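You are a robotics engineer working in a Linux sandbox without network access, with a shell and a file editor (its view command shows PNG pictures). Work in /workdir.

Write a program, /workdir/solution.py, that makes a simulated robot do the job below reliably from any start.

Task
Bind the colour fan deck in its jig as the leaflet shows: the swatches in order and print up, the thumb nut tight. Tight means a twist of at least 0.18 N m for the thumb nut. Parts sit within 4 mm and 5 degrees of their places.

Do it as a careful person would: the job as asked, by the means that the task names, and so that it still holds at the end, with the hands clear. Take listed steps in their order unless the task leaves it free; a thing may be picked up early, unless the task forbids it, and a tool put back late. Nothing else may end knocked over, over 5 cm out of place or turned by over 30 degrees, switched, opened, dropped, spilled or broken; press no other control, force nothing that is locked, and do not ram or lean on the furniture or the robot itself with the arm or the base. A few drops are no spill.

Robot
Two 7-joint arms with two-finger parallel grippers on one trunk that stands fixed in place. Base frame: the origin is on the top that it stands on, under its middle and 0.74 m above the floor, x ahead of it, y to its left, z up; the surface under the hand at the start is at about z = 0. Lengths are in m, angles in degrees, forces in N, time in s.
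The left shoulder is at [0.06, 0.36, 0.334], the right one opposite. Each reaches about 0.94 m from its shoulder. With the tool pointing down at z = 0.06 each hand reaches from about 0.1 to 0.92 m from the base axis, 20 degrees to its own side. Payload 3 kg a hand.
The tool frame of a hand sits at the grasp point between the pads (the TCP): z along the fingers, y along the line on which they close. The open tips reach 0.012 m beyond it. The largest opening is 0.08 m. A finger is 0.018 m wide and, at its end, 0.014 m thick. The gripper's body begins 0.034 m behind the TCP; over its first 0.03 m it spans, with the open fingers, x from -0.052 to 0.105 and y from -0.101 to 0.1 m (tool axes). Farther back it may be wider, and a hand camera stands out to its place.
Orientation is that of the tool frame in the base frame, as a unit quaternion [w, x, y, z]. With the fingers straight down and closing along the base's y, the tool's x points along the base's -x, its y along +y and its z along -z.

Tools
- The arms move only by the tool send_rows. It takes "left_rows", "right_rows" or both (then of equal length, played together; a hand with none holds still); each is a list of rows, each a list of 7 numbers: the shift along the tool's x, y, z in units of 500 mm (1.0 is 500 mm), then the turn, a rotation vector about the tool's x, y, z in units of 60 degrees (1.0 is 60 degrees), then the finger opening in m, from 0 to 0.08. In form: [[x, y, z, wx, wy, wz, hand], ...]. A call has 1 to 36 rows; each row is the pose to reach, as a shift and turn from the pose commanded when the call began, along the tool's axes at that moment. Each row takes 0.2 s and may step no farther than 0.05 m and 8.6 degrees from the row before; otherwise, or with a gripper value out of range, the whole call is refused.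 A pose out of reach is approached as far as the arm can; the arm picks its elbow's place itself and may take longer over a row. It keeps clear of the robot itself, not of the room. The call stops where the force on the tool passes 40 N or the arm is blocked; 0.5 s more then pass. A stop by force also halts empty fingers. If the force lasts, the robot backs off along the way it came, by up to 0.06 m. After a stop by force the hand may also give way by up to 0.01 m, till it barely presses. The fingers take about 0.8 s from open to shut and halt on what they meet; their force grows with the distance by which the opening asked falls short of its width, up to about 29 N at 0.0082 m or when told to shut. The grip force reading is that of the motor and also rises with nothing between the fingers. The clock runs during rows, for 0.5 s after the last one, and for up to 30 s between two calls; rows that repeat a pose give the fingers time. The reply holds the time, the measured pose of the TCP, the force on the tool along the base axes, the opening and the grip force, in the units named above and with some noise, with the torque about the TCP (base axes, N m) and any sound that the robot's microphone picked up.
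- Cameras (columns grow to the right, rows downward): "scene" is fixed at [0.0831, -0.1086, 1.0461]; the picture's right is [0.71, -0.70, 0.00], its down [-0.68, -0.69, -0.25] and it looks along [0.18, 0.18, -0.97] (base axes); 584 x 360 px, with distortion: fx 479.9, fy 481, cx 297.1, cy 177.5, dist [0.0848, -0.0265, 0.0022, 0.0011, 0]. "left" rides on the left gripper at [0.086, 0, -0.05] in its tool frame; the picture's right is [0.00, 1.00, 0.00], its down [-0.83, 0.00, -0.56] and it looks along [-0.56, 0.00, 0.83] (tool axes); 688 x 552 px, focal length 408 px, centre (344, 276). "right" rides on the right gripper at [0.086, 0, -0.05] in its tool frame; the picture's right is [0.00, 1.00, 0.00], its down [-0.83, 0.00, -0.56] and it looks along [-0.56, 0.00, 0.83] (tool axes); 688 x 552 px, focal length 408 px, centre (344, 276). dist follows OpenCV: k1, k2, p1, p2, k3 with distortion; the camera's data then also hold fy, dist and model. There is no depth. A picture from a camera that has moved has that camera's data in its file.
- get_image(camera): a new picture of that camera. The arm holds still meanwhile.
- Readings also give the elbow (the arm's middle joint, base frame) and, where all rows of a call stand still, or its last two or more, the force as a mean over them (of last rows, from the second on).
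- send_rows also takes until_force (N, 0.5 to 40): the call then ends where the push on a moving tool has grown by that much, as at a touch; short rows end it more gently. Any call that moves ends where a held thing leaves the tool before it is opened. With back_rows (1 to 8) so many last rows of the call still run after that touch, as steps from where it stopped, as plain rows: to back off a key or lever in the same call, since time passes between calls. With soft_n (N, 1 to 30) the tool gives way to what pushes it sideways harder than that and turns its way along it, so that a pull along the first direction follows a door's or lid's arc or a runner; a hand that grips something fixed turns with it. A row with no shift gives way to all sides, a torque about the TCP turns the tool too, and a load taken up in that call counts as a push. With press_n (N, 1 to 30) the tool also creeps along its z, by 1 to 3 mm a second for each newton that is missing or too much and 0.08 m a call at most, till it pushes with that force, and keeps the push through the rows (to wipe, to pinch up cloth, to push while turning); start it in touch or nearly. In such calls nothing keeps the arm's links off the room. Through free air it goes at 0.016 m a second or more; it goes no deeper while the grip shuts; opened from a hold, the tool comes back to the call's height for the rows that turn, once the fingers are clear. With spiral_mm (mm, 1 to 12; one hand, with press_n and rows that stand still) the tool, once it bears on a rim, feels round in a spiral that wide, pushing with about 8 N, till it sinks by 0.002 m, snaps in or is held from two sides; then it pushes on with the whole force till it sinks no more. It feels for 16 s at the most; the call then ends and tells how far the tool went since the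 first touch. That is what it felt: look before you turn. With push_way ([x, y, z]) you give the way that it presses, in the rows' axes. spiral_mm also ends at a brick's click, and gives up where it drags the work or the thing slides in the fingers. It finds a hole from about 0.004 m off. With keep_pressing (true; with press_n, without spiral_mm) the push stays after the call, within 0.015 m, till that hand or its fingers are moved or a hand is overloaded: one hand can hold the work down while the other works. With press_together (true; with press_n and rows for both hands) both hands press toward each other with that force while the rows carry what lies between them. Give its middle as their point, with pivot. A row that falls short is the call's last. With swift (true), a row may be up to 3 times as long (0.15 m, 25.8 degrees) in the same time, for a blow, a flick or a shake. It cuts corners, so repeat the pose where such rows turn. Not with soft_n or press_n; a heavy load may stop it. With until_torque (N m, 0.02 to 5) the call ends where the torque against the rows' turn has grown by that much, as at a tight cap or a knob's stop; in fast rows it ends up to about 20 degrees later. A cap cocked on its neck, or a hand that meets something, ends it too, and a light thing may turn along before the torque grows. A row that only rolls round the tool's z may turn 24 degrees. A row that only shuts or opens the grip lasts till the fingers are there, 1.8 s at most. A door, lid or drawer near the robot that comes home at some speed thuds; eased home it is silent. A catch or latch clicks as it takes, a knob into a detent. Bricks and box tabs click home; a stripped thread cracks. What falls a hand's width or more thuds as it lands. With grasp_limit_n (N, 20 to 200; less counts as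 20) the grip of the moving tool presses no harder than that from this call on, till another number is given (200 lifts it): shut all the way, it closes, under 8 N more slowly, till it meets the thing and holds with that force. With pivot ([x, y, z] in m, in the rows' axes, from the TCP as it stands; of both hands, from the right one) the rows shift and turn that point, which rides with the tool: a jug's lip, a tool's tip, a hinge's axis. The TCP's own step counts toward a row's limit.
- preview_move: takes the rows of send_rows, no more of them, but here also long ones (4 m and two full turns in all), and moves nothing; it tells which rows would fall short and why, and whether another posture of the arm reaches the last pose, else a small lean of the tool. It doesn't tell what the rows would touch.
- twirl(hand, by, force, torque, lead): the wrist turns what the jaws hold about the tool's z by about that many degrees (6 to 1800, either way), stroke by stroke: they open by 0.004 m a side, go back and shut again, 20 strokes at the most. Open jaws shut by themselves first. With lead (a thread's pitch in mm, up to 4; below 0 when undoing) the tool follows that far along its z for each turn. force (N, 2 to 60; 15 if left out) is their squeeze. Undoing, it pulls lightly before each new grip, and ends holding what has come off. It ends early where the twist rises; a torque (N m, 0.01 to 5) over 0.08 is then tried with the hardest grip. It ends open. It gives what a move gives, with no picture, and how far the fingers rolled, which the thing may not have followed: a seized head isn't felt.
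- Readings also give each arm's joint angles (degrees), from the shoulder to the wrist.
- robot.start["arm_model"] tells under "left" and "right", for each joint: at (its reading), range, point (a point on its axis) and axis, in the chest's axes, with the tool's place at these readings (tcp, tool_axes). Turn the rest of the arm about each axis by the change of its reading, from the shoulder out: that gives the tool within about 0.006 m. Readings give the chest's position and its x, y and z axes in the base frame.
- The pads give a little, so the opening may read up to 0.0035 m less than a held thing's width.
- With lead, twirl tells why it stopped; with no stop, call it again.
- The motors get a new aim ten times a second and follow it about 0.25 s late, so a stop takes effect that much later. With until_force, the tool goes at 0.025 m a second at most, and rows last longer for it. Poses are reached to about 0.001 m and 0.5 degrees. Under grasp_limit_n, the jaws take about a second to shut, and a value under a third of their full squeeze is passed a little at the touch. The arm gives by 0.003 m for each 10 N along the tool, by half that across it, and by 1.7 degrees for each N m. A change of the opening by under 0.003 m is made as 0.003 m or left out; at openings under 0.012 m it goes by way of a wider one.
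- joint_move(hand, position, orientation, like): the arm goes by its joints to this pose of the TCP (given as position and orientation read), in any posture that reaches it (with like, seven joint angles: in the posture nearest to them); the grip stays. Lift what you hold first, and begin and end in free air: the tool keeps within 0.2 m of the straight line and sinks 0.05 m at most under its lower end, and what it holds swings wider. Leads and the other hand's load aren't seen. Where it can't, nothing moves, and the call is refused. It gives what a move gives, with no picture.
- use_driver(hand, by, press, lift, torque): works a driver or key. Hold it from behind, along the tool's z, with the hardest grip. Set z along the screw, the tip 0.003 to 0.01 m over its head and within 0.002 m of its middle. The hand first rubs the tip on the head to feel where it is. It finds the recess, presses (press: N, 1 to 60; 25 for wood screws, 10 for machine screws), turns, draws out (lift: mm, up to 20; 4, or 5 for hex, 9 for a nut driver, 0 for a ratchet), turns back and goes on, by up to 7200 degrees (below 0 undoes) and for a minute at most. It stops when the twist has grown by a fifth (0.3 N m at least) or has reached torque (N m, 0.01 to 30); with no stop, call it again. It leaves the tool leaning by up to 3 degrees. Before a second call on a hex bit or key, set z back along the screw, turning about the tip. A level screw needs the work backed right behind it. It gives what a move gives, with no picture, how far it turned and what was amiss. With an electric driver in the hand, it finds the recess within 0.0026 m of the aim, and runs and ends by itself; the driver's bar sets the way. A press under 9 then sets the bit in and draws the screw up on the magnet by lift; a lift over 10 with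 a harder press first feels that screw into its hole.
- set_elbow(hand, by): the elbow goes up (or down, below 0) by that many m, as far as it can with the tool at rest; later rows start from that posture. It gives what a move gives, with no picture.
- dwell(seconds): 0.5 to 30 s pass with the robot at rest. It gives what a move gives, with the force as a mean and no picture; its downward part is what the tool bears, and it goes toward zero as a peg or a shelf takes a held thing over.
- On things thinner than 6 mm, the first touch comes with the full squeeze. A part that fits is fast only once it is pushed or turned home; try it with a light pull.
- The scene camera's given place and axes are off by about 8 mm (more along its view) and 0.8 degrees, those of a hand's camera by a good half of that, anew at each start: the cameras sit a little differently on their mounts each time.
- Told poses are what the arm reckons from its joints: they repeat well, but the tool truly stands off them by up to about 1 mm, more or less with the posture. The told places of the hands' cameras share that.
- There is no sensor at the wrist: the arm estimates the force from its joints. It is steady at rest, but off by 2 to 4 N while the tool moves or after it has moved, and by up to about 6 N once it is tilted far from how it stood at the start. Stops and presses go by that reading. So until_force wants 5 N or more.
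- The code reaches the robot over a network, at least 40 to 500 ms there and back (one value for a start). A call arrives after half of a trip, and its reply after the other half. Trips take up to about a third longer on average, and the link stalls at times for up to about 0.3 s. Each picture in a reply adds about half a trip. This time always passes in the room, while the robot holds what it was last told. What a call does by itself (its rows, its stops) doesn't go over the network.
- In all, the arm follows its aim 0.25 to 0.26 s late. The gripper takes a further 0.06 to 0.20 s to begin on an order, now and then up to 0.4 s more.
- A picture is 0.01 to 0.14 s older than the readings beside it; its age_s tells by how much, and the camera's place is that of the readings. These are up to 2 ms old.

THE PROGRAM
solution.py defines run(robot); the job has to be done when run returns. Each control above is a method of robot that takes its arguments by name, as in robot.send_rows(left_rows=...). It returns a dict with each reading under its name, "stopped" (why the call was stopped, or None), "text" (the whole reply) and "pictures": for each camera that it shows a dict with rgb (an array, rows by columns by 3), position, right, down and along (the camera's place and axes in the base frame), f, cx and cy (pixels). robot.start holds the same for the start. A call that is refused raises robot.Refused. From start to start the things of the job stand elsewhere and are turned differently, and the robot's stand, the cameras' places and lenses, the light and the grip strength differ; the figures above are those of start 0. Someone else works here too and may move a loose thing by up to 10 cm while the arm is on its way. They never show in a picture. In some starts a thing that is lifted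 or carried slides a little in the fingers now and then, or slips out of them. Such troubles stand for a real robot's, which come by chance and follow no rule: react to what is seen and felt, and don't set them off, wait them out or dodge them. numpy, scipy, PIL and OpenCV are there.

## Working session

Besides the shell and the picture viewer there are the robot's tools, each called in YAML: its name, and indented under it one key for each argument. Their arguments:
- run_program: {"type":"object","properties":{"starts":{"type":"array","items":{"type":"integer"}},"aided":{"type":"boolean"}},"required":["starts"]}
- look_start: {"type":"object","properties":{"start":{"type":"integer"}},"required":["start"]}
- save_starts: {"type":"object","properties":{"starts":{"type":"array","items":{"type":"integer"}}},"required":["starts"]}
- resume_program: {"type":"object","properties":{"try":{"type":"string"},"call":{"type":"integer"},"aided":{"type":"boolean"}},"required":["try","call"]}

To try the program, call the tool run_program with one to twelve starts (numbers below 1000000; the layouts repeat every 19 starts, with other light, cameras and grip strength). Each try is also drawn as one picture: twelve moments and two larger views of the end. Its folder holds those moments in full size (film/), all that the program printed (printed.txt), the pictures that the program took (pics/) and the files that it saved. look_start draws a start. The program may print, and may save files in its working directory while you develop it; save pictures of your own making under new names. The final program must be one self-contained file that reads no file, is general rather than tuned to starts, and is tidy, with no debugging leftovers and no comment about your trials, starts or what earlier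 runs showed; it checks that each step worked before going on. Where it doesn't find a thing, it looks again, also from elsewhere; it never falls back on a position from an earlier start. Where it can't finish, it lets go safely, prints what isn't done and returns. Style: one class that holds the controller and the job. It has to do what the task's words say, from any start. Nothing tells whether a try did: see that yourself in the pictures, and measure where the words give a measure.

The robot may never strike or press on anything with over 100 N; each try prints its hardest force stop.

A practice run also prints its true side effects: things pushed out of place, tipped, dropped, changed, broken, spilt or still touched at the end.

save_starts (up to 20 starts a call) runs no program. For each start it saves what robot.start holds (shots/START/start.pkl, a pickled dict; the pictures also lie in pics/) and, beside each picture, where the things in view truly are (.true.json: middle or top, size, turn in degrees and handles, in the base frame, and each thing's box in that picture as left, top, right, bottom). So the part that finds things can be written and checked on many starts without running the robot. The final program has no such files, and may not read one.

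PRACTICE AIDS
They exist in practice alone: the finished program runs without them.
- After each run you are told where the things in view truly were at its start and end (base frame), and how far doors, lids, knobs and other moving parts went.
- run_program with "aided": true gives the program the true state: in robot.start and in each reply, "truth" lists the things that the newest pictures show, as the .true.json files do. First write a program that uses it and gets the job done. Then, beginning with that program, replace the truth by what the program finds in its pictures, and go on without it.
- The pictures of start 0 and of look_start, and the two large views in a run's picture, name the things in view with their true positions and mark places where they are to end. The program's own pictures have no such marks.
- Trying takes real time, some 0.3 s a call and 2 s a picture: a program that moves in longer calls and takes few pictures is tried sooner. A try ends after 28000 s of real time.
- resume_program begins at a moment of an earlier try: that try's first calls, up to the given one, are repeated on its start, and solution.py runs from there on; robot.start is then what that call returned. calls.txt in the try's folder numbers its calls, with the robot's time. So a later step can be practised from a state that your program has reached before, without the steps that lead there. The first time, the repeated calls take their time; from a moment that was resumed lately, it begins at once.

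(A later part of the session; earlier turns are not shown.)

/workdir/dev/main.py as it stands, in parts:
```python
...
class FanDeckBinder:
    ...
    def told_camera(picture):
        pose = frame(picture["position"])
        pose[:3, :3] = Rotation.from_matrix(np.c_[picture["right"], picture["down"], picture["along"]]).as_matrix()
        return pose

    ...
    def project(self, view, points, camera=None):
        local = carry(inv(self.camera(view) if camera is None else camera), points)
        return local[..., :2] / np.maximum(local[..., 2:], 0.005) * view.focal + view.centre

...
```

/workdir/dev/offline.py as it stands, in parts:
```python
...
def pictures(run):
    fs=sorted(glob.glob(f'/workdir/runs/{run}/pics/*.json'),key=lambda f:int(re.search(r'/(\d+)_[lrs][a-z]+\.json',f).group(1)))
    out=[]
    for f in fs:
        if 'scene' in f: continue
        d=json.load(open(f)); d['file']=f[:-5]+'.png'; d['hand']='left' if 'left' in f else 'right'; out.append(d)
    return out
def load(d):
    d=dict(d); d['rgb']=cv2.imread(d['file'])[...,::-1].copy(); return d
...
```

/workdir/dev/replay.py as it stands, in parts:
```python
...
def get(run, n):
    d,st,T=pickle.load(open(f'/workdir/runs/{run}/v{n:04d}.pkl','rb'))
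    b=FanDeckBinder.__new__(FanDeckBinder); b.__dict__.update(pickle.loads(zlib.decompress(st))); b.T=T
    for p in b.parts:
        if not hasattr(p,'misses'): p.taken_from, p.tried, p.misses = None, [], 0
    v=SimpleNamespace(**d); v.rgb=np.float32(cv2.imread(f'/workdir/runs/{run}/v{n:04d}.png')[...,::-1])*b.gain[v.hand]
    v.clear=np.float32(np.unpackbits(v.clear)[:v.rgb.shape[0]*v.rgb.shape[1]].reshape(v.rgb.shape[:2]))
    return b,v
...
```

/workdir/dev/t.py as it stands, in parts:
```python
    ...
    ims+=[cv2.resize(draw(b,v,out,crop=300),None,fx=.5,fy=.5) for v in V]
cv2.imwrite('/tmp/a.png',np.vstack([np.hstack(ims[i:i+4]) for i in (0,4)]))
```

run_program:
  starts: [2014,2015,2016,2017,2018,2019,2020,2021,2022,2023,2024,2025]

```text
start 2014: the program ran to its end; ended at 1181 s after 644 calls; force stops 0; side effects: none; picture: runs/047_start2014/film.png
truly, at the start (base frame, m): back cover middle [0.391, 0.036, 0.044], turned -124.0 degrees; purple swatch middle [0.363, 0.155, 0.016], turned -89.0 degrees; blue swatch middle [0.297, -0.227, 0.016], turned -84.0 degrees; teal swatch middle [0.202, 0.227, 0.016], turned 91.0 degrees; green swatch middle [0.456, -0.209, 0.016], turned -84.0 degrees; yellow swatch middle [0.205, 0.077, 0.016], turned -89.0 degrees; orange swatch middle [0.362, 0.23, 0.016], turned -89.0 degrees; red swatch middle [0.305, -0.301, 0.016], turned 96.0 degrees; pink swatch middle [0.203, 0.152, 0.016], turned -89.0 degrees; front cover middle [0.448, -0.135, 0.016], turned -84.0 degrees; spacer collar middle [0.332, 0.31, 0.005], turned -29.0 degrees; thumb nut middle [0.464, -0.284, 0.012], turned 96.0 degrees; leaflet middle [0.638, -0.011, 0.133], turned -91.0 degrees; ribbed drying board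 middle [0.376, -0.218, 0.007], turned -84.0 degrees; sign arch middle [0.479, -0.47, 0.048], turned -90.0 degrees; orange tester pot middle [0.404, -0.391, 0.026], turned -120.0 degrees
truly, at the end (base frame, m): back cover middle [0.334, -0.03, 0.048], turned -90.0 degrees; purple swatch middle [0.335, -0.03, 0.024], turned -90.0 degrees; blue swatch middle [0.334, -0.03, 0.028], turned -90.0 degrees; teal swatch middle [0.335, -0.029, 0.032], turned -90.0 degrees; green swatch middle [0.335, -0.03, 0.036], turned -90.0 degrees; yellow swatch middle [0.335, -0.029, 0.04], turned -90.0 degrees; orange swatch middle [0.335, -0.03, 0.044], turned -90.0 degrees; red swatch middle [0.334, -0.03, 0.048], turned -90.0 degrees; pink swatch middle [0.335, -0.03, 0.052], turned -90.0 degrees; front cover middle [0.335, -0.03, 0.056], turned -90.0 degrees; spacer collar middle [0.288, -0.03, 0.062], turned 130.0 degrees; thumb nut middle [0.287, -0.03, 0.073], turned 140.0 degrees
Trying again: the blue swatch is not between the fingers.
Trying again: the green swatch is not between the fingers.
Trying again: the green swatch is not between the fingers.
Trying again: the pink swatch is not between the fingers.
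Trying again: the thumb nut is no longer where it was.
The fan deck is bound.

start 2015: the program ran to its end; ended at 1155 s after 547 calls; force stops 0; side effects: none; picture: runs/047_start2015/film.png
truly, at the start (base frame, m): purple swatch middle [0.373, 0.059, 0.016], turned -90.0 degrees; blue swatch middle [0.214, -0.32, 0.016], turned -91.0 degrees; teal swatch middle [0.212, 0.133, 0.016], turned 90.0 degrees; green swatch middle [0.374, -0.323, 0.016], turned -91.0 degrees; yellow swatch middle [0.214, -0.017, 0.016], turned -90.0 degrees; orange swatch middle [0.372, 0.134, 0.016], turned -90.0 degrees; red swatch middle [0.213, -0.395, 0.016], turned 89.0 degrees; pink swatch middle [0.213, 0.058, 0.016], turned -90.0 degrees; front cover middle [0.376, -0.248, 0.016], turned -91.0 degrees; thumb nut middle [0.483, -0.401, 0.007], turned 16.0 degrees; leaflet middle [0.566, -0.118, 0.133], turned -91.0 degrees; ribbed drying board middle [0.294, -0.321, 0.007], turned -91.0 degrees; orange tester pot middle [0.354, -0.491, 0.026], turned -120.0 degrees; sign arch middle [0.429, -0.57, 0.048], turned -90.0 degrees; ribbed drying board middle [0.293, 0.058, 0.007], turned -90.0 degrees; green tester pot middle [0.272, -0.491, 0.026], turned -105.0 degrees
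truly, at the end (base frame, m): back cover middle [0.284, -0.131, 0.048], turned -90.0 degrees; purple swatch middle [0.285, -0.131, 0.024], turned -90.0 degrees; blue swatch middle [0.285, -0.131, 0.028], turned -90.0 degrees; teal swatch middle [0.284, -0.131, 0.032], turned -90.0 degrees; green swatch middle [0.285, -0.13, 0.036], turned -90.0 degrees; yellow swatch middle [0.285, -0.131, 0.04], turned -90.0 degrees; orange swatch middle [0.284, -0.13, 0.044], turned -90.0 degrees; red swatch middle [0.284, -0.131, 0.048], turned -90.0 degrees; pink swatch middle [0.284, -0.131, 0.052], turned -90.0 degrees; front cover middle [0.284, -0.131, 0.056], turned -90.0 degrees; spacer collar middle [0.238, -0.13, 0.062], turned -159.0 degrees; thumb nut middle [0.237, -0.13, 0.073], turned -44.0 degrees
Trying again: the red swatch sits askew in the fingers.
Trying again: the right arm has no room to turn the thumb nut.
The fan deck is bound.

start 2016: the program ran to its end; ended at 1073 s after 594 calls; force stops 0; side effects: none; picture: runs/047_start2016/film.png
truly, at the start (base frame, m): back cover middle [0.226, 0.343, 0.042], turned 24.0 degrees; purple swatch middle [0.385, 0.619, 0.016], turned -74.0 degrees; blue swatch middle [0.273, 0.18, 0.016], turned -90.0 degrees; teal swatch middle [0.21, 0.646, 0.016], turned 106.0 degrees; green swatch middle [0.433, 0.18, 0.016], turned -90.0 degrees; yellow swatch middle [0.252, 0.502, 0.016], turned -74.0 degrees; orange swatch middle [0.364, 0.691, 0.016], turned -74.0 degrees; red swatch middle [0.273, 0.105, 0.016], turned 90.0 degrees; pink swatch middle [0.231, 0.574, 0.016], turned -74.0 degrees; front cover middle [0.433, 0.255, 0.016], turned -90.0 degrees; spacer collar middle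 [0.216, 0.395, 0.005], turned -92.0 degrees; thumb nut middle [0.059, 0.152, 0.007], turned -83.0 degrees; sign arch middle [0.479, -0.07, 0.048], turned -90.0 degrees; orange tester pot middle [0.404, 0.009, 0.026], turned -120.0 degrees; arch holder middle [0.495, -0.07, 0.011], turned -90.0 degrees; pink tester pot middle [0.404, -0.073, 0.026], turned -60.0 degrees
truly, at the end (base frame, m): back cover middle [0.334, 0.37, 0.048], turned -91.0 degrees; purple swatch middle [0.334, 0.37, 0.024], turned -91.0 degrees; blue swatch middle [0.334, 0.37, 0.028], turned -91.0 degrees; teal swatch middle [0.335, 0.37, 0.032], turned -91.0 degrees; green swatch middle [0.334, 0.37, 0.036], turned -91.0 degrees; yellow swatch middle [0.335, 0.37, 0.04], turned -91.0 degrees; orange swatch middle [0.334, 0.37, 0.044], turned -91.0 degrees; red swatch middle [0.334, 0.37, 0.048], turned -90.0 degrees; pink swatch middle [0.334, 0.37, 0.052], turned -90.0 degrees; front cover middle [0.335, 0.37, 0.056], turned -90.0 degrees; spacer collar middle [0.287, 0.37, 0.062], turned 124.0 degrees; thumb nut middle [0.287, 0.371, 0.073], turned -171.0 degrees
Trying again: the front cover is not between the fingers.
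The fan deck is bound.

start 2017: the program ran to its end; ended at 824 s after 453 calls; force stops 0; side effects: none; picture: runs/047_start2017/film.png
truly, at the start (base frame, m): back cover middle [0.414, -0.187, 0.035], turned 92.0 degrees; purple swatch middle [0.336, 0.077, 0.016], turned -99.0 degrees; blue swatch middle [0.287, -0.316, 0.016], turned -90.0 degrees; teal swatch middle [0.189, 0.175, 0.016], turned 81.0 degrees; green swatch middle [0.447, -0.315, 0.016], turned -90.0 degrees; yellow swatch middle [0.167, 0.027, 0.016], turned -99.0 degrees; orange swatch middle [0.347, 0.151, 0.016], turned -99.0 degrees; red swatch middle [0.288, -0.391, 0.016], turned 90.0 degrees; pink swatch middle [0.178, 0.101, 0.016], turned -99.0 degrees; front cover middle [0.447, -0.24, 0.016], turned -90.0 degrees; spacer collar middle [0.466, -0.045, 0.005], turned -99.0 degrees; thumb nut middle [0.448, -0.39, 0.012], turned 90.0 degrees; ribbed drying board middle [0.367, -0.315, 0.007], turned -90.0 degrees; orange tester pot middle [0.404, -0.491, 0.026], turned -120.0 degrees; sign arch middle [0.479, -0.57, 0.048], turned -90.0 degrees; green tester pot middle [0.322, -0.491, 0.026], turned -105.0 degrees
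truly, at the end (base frame, m): back cover middle [0.335, -0.13, 0.048], turned -90.0 degrees; purple swatch middle [0.335, -0.13, 0.024], turned -90.0 degrees; blue swatch middle [0.336, -0.13, 0.028], turned -90.0 degrees; teal swatch middle [0.335, -0.13, 0.032], turned -90.0 degrees; green swatch middle [0.336, -0.13, 0.036], turned -90.0 degrees; yellow swatch middle [0.335, -0.129, 0.04], turned -90.0 degrees; orange swatch middle [0.335, -0.129, 0.044], turned -90.0 degrees; red swatch middle [0.335, -0.13, 0.048], turned -90.0 degrees; pink swatch middle [0.335, -0.129, 0.052], turned -90.0 degrees; front cover middle [0.335, -0.129, 0.056], turned -90.0 degrees; spacer collar middle [0.287, -0.13, 0.062], turned -118.0 degrees; thumb nut middle [0.287, -0.13, 0.073], turned -38.0 degrees
The fan deck is bound.

start 2018: the program ran to its end; ended at 962 s after 493 calls; force stops 0; side effects: none; picture: runs/047_start2018/film.png
truly, at the start (base frame, m): back cover middle [0.305, 0.037, 0.043], turned 107.0 degrees; purple swatch middle [0.375, 0.161, 0.016], turned -90.0 degrees; blue swatch middle [0.263, -0.228, 0.016], turned -91.0 degrees; teal swatch middle [0.215, 0.236, 0.016], turned 90.0 degrees; green swatch middle [0.423, -0.23, 0.016], turned -91.0 degrees; yellow swatch middle [0.215, 0.086, 0.016], turned -90.0 degrees; orange swatch middle [0.375, 0.236, 0.016], turned -90.0 degrees; red swatch middle [0.261, -0.303, 0.016], turned 89.0 degrees; pink swatch middle [0.215, 0.161, 0.016], turned -90.0 degrees; front cover middle [0.424, -0.155, 0.016], turned -91.0 degrees; spacer collar middle [0.454, 0.344, 0.005], turned 0.0 degrees; thumb nut middle [0.544, -0.266, 0.007], turned -44.0 degrees; leaflet middle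 [0.618, -0.009, 0.133], turned -89.0 degrees; ribbed drying board middle [0.343, -0.229, 0.007], turned -91.0 degrees; sign arch middle [0.479, -0.47, 0.048], turned -90.0 degrees; ribbed drying board middle [0.295, 0.161, 0.007], turned -90.0 degrees
truly, at the end (base frame, m): back cover middle [0.336, -0.03, 0.048], turned -90.0 degrees; purple swatch middle [0.336, -0.03, 0.024], turned -90.0 degrees; blue swatch middle [0.336, -0.03, 0.028], turned -90.0 degrees; teal swatch middle [0.336, -0.03, 0.032], turned -90.0 degrees; green swatch middle [0.336, -0.03, 0.036], turned -90.0 degrees; yellow swatch middle [0.335, -0.03, 0.04], turned -90.0 degrees; orange swatch middle [0.335, -0.03, 0.044], turned -90.0 degrees; red swatch middle [0.335, -0.03, 0.048], turned -90.0 degrees; pink swatch middle [0.335, -0.03, 0.052], turned -90.0 degrees; front cover middle [0.335, -0.03, 0.056], turned -90.0 degrees; spacer collar middle [0.289, -0.03, 0.062], turned 152.0 degrees; thumb nut middle [0.288, -0.03, 0.073], turned -4.0 degrees
Trying again: the spacer collar is no longer where it was.
The fan deck is bound.

start 2019: the program ran to its end; ended at 804 s after 439 calls; force stops 0; side effects: none; picture: runs/047_start2019/film.png
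truly, at the start (base frame, m): back cover middle [0.199, -0.147, 0.035], turned 98.0 degrees; purple swatch middle [0.302, 0.059, 0.016], turned -94.0 degrees; blue swatch middle [0.264, -0.328, 0.016], turned -86.0 degrees; teal swatch middle [0.148, 0.145, 0.016], turned 86.0 degrees; green swatch middle [0.424, -0.317, 0.016], turned -86.0 degrees; yellow swatch middle [0.137, -0.004, 0.016], turned -94.0 degrees; orange swatch middle [0.307, 0.134, 0.016], turned -94.0 degrees; red swatch middle [0.269, -0.403, 0.016], turned 94.0 degrees; pink swatch middle [0.142, 0.071, 0.016], turned -94.0 degrees; front cover middle [0.418, -0.242, 0.016], turned -86.0 degrees; spacer collar middle [0.5, 0.004, 0.005], turned 96.0 degrees; thumb nut middle [0.418, -0.03, 0.007], turned -98.0 degrees; leaflet middle [0.633, -0.195, 0.133], turned -88.0 degrees; ribbed drying board middle [0.344, -0.322, 0.007], turned -86.0 degrees; orange tester pot middle [0.404, -0.491, 0.026], turned -120.0 degrees; sign arch middle [0.479, -0.57, 0.048], turned -90.0 degrees
truly, at the end (base frame, m): back cover middle [0.334, -0.131, 0.048], turned -90.0 degrees; purple swatch middle [0.335, -0.13, 0.024], turned -90.0 degrees; blue swatch middle [0.335, -0.13, 0.028], turned -90.0 degrees; teal swatch middle [0.335, -0.131, 0.032], turned -90.0 degrees; green swatch middle [0.334, -0.13, 0.036], turned -90.0 degrees; yellow swatch middle [0.335, -0.13, 0.04], turned -89.0 degrees; orange swatch middle [0.334, -0.131, 0.044], turned -89.0 degrees; red swatch middle [0.334, -0.13, 0.048], turned -90.0 degrees; pink swatch middle [0.334, -0.13, 0.052], turned -90.0 degrees; front cover middle [0.334, -0.13, 0.056], turned -90.0 degrees; spacer collar middle [0.287, -0.131, 0.062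], turned 95.0 degrees; thumb nut middle [0.287, -0.131, 0.073], turned -149.0 degrees
The fan deck is bound.

start 2020: the program ran to its end; ended at 1179 s after 626 calls; force stops 0; side effects: none; picture: runs/047_start2020/film.png
truly, at the start (base frame, m): back cover middle [0.243, -0.081, 0.045], turned -80.0 degrees; purple swatch middle [0.403, 0.278, 0.016], turned -72.0 degrees; blue swatch middle [0.273, -0.17, 0.016], turned -90.0 degrees; teal swatch middle [0.227, 0.299, 0.016], turned 108.0 degrees; green swatch middle [0.433, -0.17, 0.016], turned -90.0 degrees; yellow swatch middle [0.274, 0.157, 0.016], turned -72.0 degrees; orange swatch middle [0.379, 0.349, 0.016], turned -72.0 degrees; red swatch middle [0.273, -0.245, 0.016], turned 90.0 degrees; pink swatch middle [0.251, 0.228, 0.016], turned -72.0 degrees; front cover middle [0.433, -0.095, 0.016], turned -90.0 degrees; spacer collar middle [0.512, 0.0, 0.005], turned 147.0 degrees; thumb nut middle [0.138, -0.215, 0.007], turned -45.0 degrees; leaflet middle [0.639, 0.02, 0.133], turned -90.0 degrees; ribbed drying board middle [0.353, -0.17, 0.007], turned -90.0 degrees; ribbed drying board middle [0.327, 0.253, 0.007], turned -72.0 degrees; orange tester pot middle [0.404, -0.341, 0.026], turned -120.0 degrees
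truly, at the end (base frame, m): back cover middle [0.335, 0.02, 0.048], turned -90.0 degrees; purple swatch middle [0.335, 0.02, 0.024], turned -89.0 degrees; blue swatch middle [0.335, 0.019, 0.028], turned -89.0 degrees; teal swatch middle [0.335, 0.02, 0.032], turned -89.0 degrees; green swatch middle [0.334, 0.02, 0.036], turned -89.0 degrees; yellow swatch middle [0.334, 0.02, 0.04], turned -89.0 degrees; orange swatch middle [0.334, 0.02, 0.044], turned -89.0 degrees; red swatch middle [0.334, 0.02, 0.048], turned -89.0 degrees; pink swatch middle [0.334, 0.02, 0.052], turned -89.0 degrees; front cover middle [0.334, 0.02, 0.056], turned -89.0 degrees; spacer collar middle [0.287, 0.019, 0.062], turned 148.0 degrees; thumb nut middle [0.288, 0.02, 0.073], turned -10.0 degrees
Trying again: the pink swatch is not between the fingers.
Trying again: something is in the way beside the pink swatch.
Trying again: something is in the way beside the pink swatch.
The fan deck is bound.

start 2021: the program ran to its end; ended at 983 s after 499 calls; force stops 0; side effects: none; picture: runs/047_start2021/film.png
truly, at the start (base frame, m): back cover middle [0.464, -0.115, 0.038], turned 125.0 degrees; purple swatch middle [0.404, 0.157, 0.016], turned -82.0 degrees; blue swatch middle [0.296, -0.261, 0.016], turned -93.0 degrees; teal swatch middle [0.235, 0.209, 0.016], turned 98.0 degrees; green swatch middle [0.456, -0.268, 0.016], turned -93.0 degrees; yellow swatch middle [0.256, 0.06, 0.016], turned -82.0 degrees; orange swatch middle [0.394, 0.231, 0.016], turned -82.0 degrees; red swatch middle [0.293, -0.336, 0.016], turned 87.0 degrees; pink swatch middle [0.246, 0.135, 0.016], turned -82.0 degrees; front cover middle [0.46, -0.193, 0.016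], turned -93.0 degrees; spacer collar middle [0.437, 0.05, 0.01], turned 142.0 degrees; leaflet middle [0.644, -0.051, 0.133], turned -90.0 degrees; ribbed drying board middle [0.376, -0.265, 0.007], turned -93.0 degrees; ribbed drying board middle [0.325, 0.146, 0.007], turned -82.0 degrees; orange tester pot middle [0.404, -0.441, 0.026], turned -120.0 degrees; sign arch middle [0.479, -0.52, 0.048], turned -90.0 degrees
truly, at the end (base frame, m): back cover middle [0.335, -0.08, 0.048], turned -90.0 degrees; purple swatch middle [0.335, -0.08, 0.024], turned -90.0 degrees; blue swatch middle [0.335, -0.08, 0.028], turned -90.0 degrees; teal swatch middle [0.335, -0.08, 0.032], turned -90.0 degrees; green swatch middle [0.336, -0.079, 0.036], turned -90.0 degrees; yellow swatch middle [0.335, -0.08, 0.04], turned -90.0 degrees; orange swatch middle [0.335, -0.08, 0.044], turned -90.0 degrees; red swatch middle [0.335, -0.08, 0.048], turned -90.0 degrees; pink swatch middle [0.335, -0.08, 0.052], turned -90.0 degrees; front cover middle [0.335, -0.08, 0.056], turned -90.0 degrees; spacer collar middle [0.289, -0.08, 0.062], turned 120.0 degrees; thumb nut middle [0.288, -0.08, 0.073], turned -39.0 degrees
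The fan deck is bound.

start 2022: the program ran to its end; ended at 845 s after 472 calls; force stops 0; side effects: none; picture: runs/047_start2022/film.png
truly, at the start (base frame, m): back cover middle [0.368, 0.019, 0.042], turned -91.0 degrees; purple swatch middle [0.41, 0.29, 0.016], turned -94.0 degrees; blue swatch middle [0.248, -0.12, 0.016], turned -85.0 degrees; teal swatch middle [0.256, 0.376, 0.016], turned 86.0 degrees; green swatch middle [0.407, -0.105, 0.016], turned -85.0 degrees; yellow swatch middle [0.245, 0.227, 0.016], turned -94.0 degrees; orange swatch middle [0.415, 0.365, 0.016], turned -94.0 degrees; red swatch middle [0.255, -0.195, 0.016], turned 95.0 degrees; pink swatch middle [0.251, 0.302, 0.016], turned -94.0 degrees; front cover middle [0.401, -0.031, 0.016], turned -85.0 degrees; thumb nut middle [0.142, 0.155, 0.007], turned 49.0 degrees; leaflet middle [0.589, 0.07, 0.133], turned -90.0 degrees; ribbed drying board middle [0.33, 0.296, 0.007], turned -94.0 degrees; ribbed drying board middle [0.328, -0.113, 0.007], turned -85.0 degrees
truly, at the end (base frame, m): back cover middle [0.285, 0.07, 0.048], turned -90.0 degrees; purple swatch middle [0.285, 0.07, 0.024], turned -90.0 degrees; blue swatch middle [0.285, 0.069, 0.028], turned -90.0 degrees; teal swatch middle [0.284, 0.071, 0.032], turned -90.0 degrees; green swatch middle [0.284, 0.07, 0.036], turned -90.0 degrees; yellow swatch middle [0.285, 0.07, 0.04], turned -90.0 degrees; orange swatch middle [0.285, 0.07, 0.044], turned -90.0 degrees; red swatch middle [0.284, 0.07, 0.048], turned -90.0 degrees; pink swatch middle [0.284, 0.07, 0.052], turned -90.0 degrees; front cover middle [0.284, 0.07, 0.056], turned -90.0 degrees
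Trying again: the back cover is no longer where it was.
The fan deck is bound.

start 2023: the program ran to its end; ended at 916 s after 475 calls; force stops 0; side effects: none; picture: runs/047_start2023/film.png
truly, at the start (base frame, m): back cover middle [0.178, -0.243, 0.039], turned -47.0 degrees; purple swatch middle [0.459, 0.082, 0.016], turned -96.0 degrees; blue swatch middle [0.254, -0.322, 0.016], turned -90.0 degrees; teal swatch middle [0.307, 0.173, 0.016], turned 84.0 degrees; green swatch middle [0.414, -0.323, 0.016], turned -90.0 degrees; yellow swatch middle [0.292, 0.024, 0.016], turned -96.0 degrees; orange swatch middle [0.466, 0.157, 0.016], turned -96.0 degrees; red swatch middle [0.254, -0.397, 0.016], turned 90.0 degrees; pink swatch middle [0.3, 0.098, 0.016], turned -96.0 degrees; front cover middle [0.415, -0.248, 0.016], turned -90.0 degrees; spacer collar middle [0.196, 0.109, 0.005], turned -31.0 degrees; thumb nut middle [0.346, -0.192, 0.007], turned -120.0 degrees; leaflet middle [0.639, -0.13, 0.133], turned -90.0 degrees; ribbed drying board middle [0.334, -0.322, 0.007], turned -90.0 degrees; ribbed drying board middle [0.379, 0.09, 0.007], turned -96.0 degrees; orange tester pot middle [0.404, -0.491, 0.026], turned -120.0 degrees
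truly, at the end (base frame, m): back cover middle [0.336, -0.13, 0.048], turned -91.0 degrees; purple swatch middle [0.336, -0.13, 0.024], turned -90.0 degrees; blue swatch middle [0.336, -0.13, 0.028], turned -90.0 degrees; teal swatch middle [0.335, -0.13, 0.032], turned -90.0 degrees; green swatch middle [0.336, -0.13, 0.036], turned -90.0 degrees; yellow swatch middle [0.336, -0.129, 0.04], turned -90.0 degrees; orange swatch middle [0.336, -0.13, 0.044], turned -90.0 degrees; red swatch middle [0.335, -0.13, 0.048], turned -90.0 degrees; pink swatch middle [0.335, -0.129, 0.052], turned -90.0 degrees; front cover middle [0.335, -0.13, 0.056], turned -90.0 degrees; spacer collar middle [0.288, -0.129, 0.062], turned -132.0 degrees; thumb nut middle [0.288, -0.129, 0.073], turned 72.0 degrees
The fan deck is bound.

start 2024: the program ran to its end; ended at 972 s after 548 calls; force stops 0; side effects: none; picture: runs/047_start2024/film.png
truly, at the start (base frame, m): back cover middle [0.194, -0.242, 0.045], turned -58.0 degrees; purple swatch middle [0.362, 0.138, 0.016], turned -65.0 degrees; blue swatch middle [0.237, -0.319, 0.016], turned -92.0 degrees; teal swatch middle [0.185, 0.139, 0.016], turned 115.0 degrees; green swatch middle [0.397, -0.326, 0.016], turned -92.0 degrees; yellow swatch middle [0.248, 0.003, 0.016], turned -65.0 degrees; orange swatch middle [0.33, 0.206, 0.016], turned -65.0 degrees; red swatch middle [0.234, -0.394, 0.016], turned 88.0 degrees; pink swatch middle [0.216, 0.071, 0.016], turned -65.0 degrees; front cover middle [0.4, -0.251, 0.016], turned -92.0 degrees; spacer collar middle [0.453, -0.151, 0.005], turned -150.0 degrees; thumb nut middle [0.556, -0.407, 0.007], turned 77.0 degrees; leaflet middle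 [0.59, -0.125, 0.133], turned -87.0 degrees; orange tester pot middle [0.404, -0.491, 0.026], turned -120.0 degrees; sign arch middle [0.479, -0.57, 0.048], turned -90.0 degrees; ribbed drying board middle [0.317, -0.323, 0.007], turned -92.0 degrees
truly, at the end (base frame, m): back cover middle [0.334, -0.13, 0.048], turned -91.0 degrees; purple swatch middle [0.334, -0.13, 0.024], turned -91.0 degrees; blue swatch middle [0.334, -0.13, 0.028], turned -91.0 degrees; teal swatch middle [0.334, -0.13, 0.032], turned -91.0 degrees; green swatch middle [0.334, -0.13, 0.036], turned -91.0 degrees; yellow swatch middle [0.334, -0.13, 0.04], turned -91.0 degrees; orange swatch middle [0.334, -0.13, 0.044], turned -91.0 degrees; red swatch middle [0.334, -0.13, 0.048], turned -91.0 degrees; pink swatch middle [0.334, -0.13, 0.052], turned -91.0 degrees; front cover middle [0.334, -0.13, 0.056], turned -90.0 degrees; spacer collar middle [0.287, -0.13, 0.062], turned -159.0 degrees; thumb nut middle [0.287, -0.129, 0.073], turned -152.0 degrees
The fan deck is bound.

start 2025: the program ran to its end; ended at 905 s after 487 calls; force stops 0; side effects: none; picture: runs/047_start2025/film.png
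truly, at the start (base frame, m): back cover middle [0.135, -0.051, 0.031], turned -177.0 degrees; purple swatch middle [0.379, 0.108, 0.016], turned -91.0 degrees; blue swatch middle [0.257, -0.277, 0.016], turned -89.0 degrees; teal swatch middle [0.22, 0.185, 0.016], turned 89.0 degrees; green swatch middle [0.417, -0.274, 0.016], turned -89.0 degrees; yellow swatch middle [0.218, 0.035, 0.016], turned -91.0 degrees; orange swatch middle [0.38, 0.183, 0.016], turned -91.0 degrees; red swatch middle [0.258, -0.352, 0.016], turned 91.0 degrees; pink swatch middle [0.219, 0.11, 0.016], turned -91.0 degrees; front cover middle [0.415, -0.199, 0.016], turned -89.0 degrees; spacer collar middle [0.545, 0.229, 0.005], turned -103.0 degrees; thumb nut middle [0.451, -0.096, 0.007], turned -20.0 degrees; leaflet middle [0.622, -0.079, 0.133], turned -89.0 degrees; sign arch middle [0.479, -0.52, 0.048], turned -90.0 degrees
truly, at the end (base frame, m): back cover middle [0.334, -0.081, 0.048], turned -90.0 degrees; purple swatch middle [0.334, -0.081, 0.024], turned -90.0 degrees; blue swatch middle [0.335, -0.08, 0.028], turned -90.0 degrees; teal swatch middle [0.334, -0.08, 0.032], turned -89.0 degrees; green swatch middle [0.334, -0.08, 0.036], turned -90.0 degrees; yellow swatch middle [0.334, -0.08, 0.04], turned -89.0 degrees; orange swatch middle [0.334, -0.081, 0.044], turned -89.0 degrees; red swatch middle [0.334, -0.08, 0.048], turned -90.0 degrees; pink swatch middle [0.334, -0.08, 0.052], turned -89.0 degrees; front cover middle [0.334, -0.081, 0.056], turned -89.0 degrees; spacer collar middle [0.287, -0.08, 0.062], turned -25.0 degrees; thumb nut middle [0.287, -0.081, 0.073], turned -74.0 degrees
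Trying again: the red swatch is not between the fingers.
The fan deck is bound.
```

```bash
cd /workdir/dev; cat > sheet.py <<'E'
"""Contact sheet: for each try, the stack from above after each part was let go (from the program's pictures)."""
from offline import *
import os,sys
T=pickle.load(open('truth.pkl','rb')); b,_=get('043_start1017',567); rows=[]
for run in [r for r in sorted(os.listdir('../runs')) if r[:3]==sys.argv[1]]:
    t=T[int(run[9:])%19]; t={x['name']:x for x in t} if isinstance(t,list) else t
    a=t['sign arch']; j=np.array(a['centre'] if isinstance(a,dict) else a)[:2]+(-0.144,0.439)
    cells=[]; ps=pictures(run)[14:]
    for d in ps:
        tool=b.told_camera(d)@inv(b.mount[d['hand']])
        if abs(tool[2,3]-0.135)<0.0016 and abs(tool[0,3]-j[0])<0.06 and abs(tool[1,3]-j[1])<0.012:
            v=SimpleNamespace(focal=d['f'],centre=np.array([d['cx'],d['cy']]))
            x,y=np.meshgrid(j[0]+np.arange(-0.066,0.066,0.001),j[1]-np.arange(-0.027,0.027,0.001))
            px=b.project(v,np.stack([x,y,np.full_like(x,min(0.022+0.004*len(cells),0.058))],-1),b.told_camera(d))
            cells.append(cv2.remap(cv2.GaussianBlur(cv2.imread(d['file']),(0,0),0.8),np.float32(px),None,1))
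    row=np.zeros((56,132*13+50,3),np.uint8); c=np.concatenate(cells[:13],1); row[:c.shape[0],50:50+c.shape[1]]=c[:,:132*13]
    cv2.putText(row,run[9:],(2,32),0,0.5,(255,255,255)); rows.append(row)
cv2.imwrite('/tmp/a.png',np.concatenate(rows))
E
python3 - 047 < sheet.py
```

```text
(no output)
```

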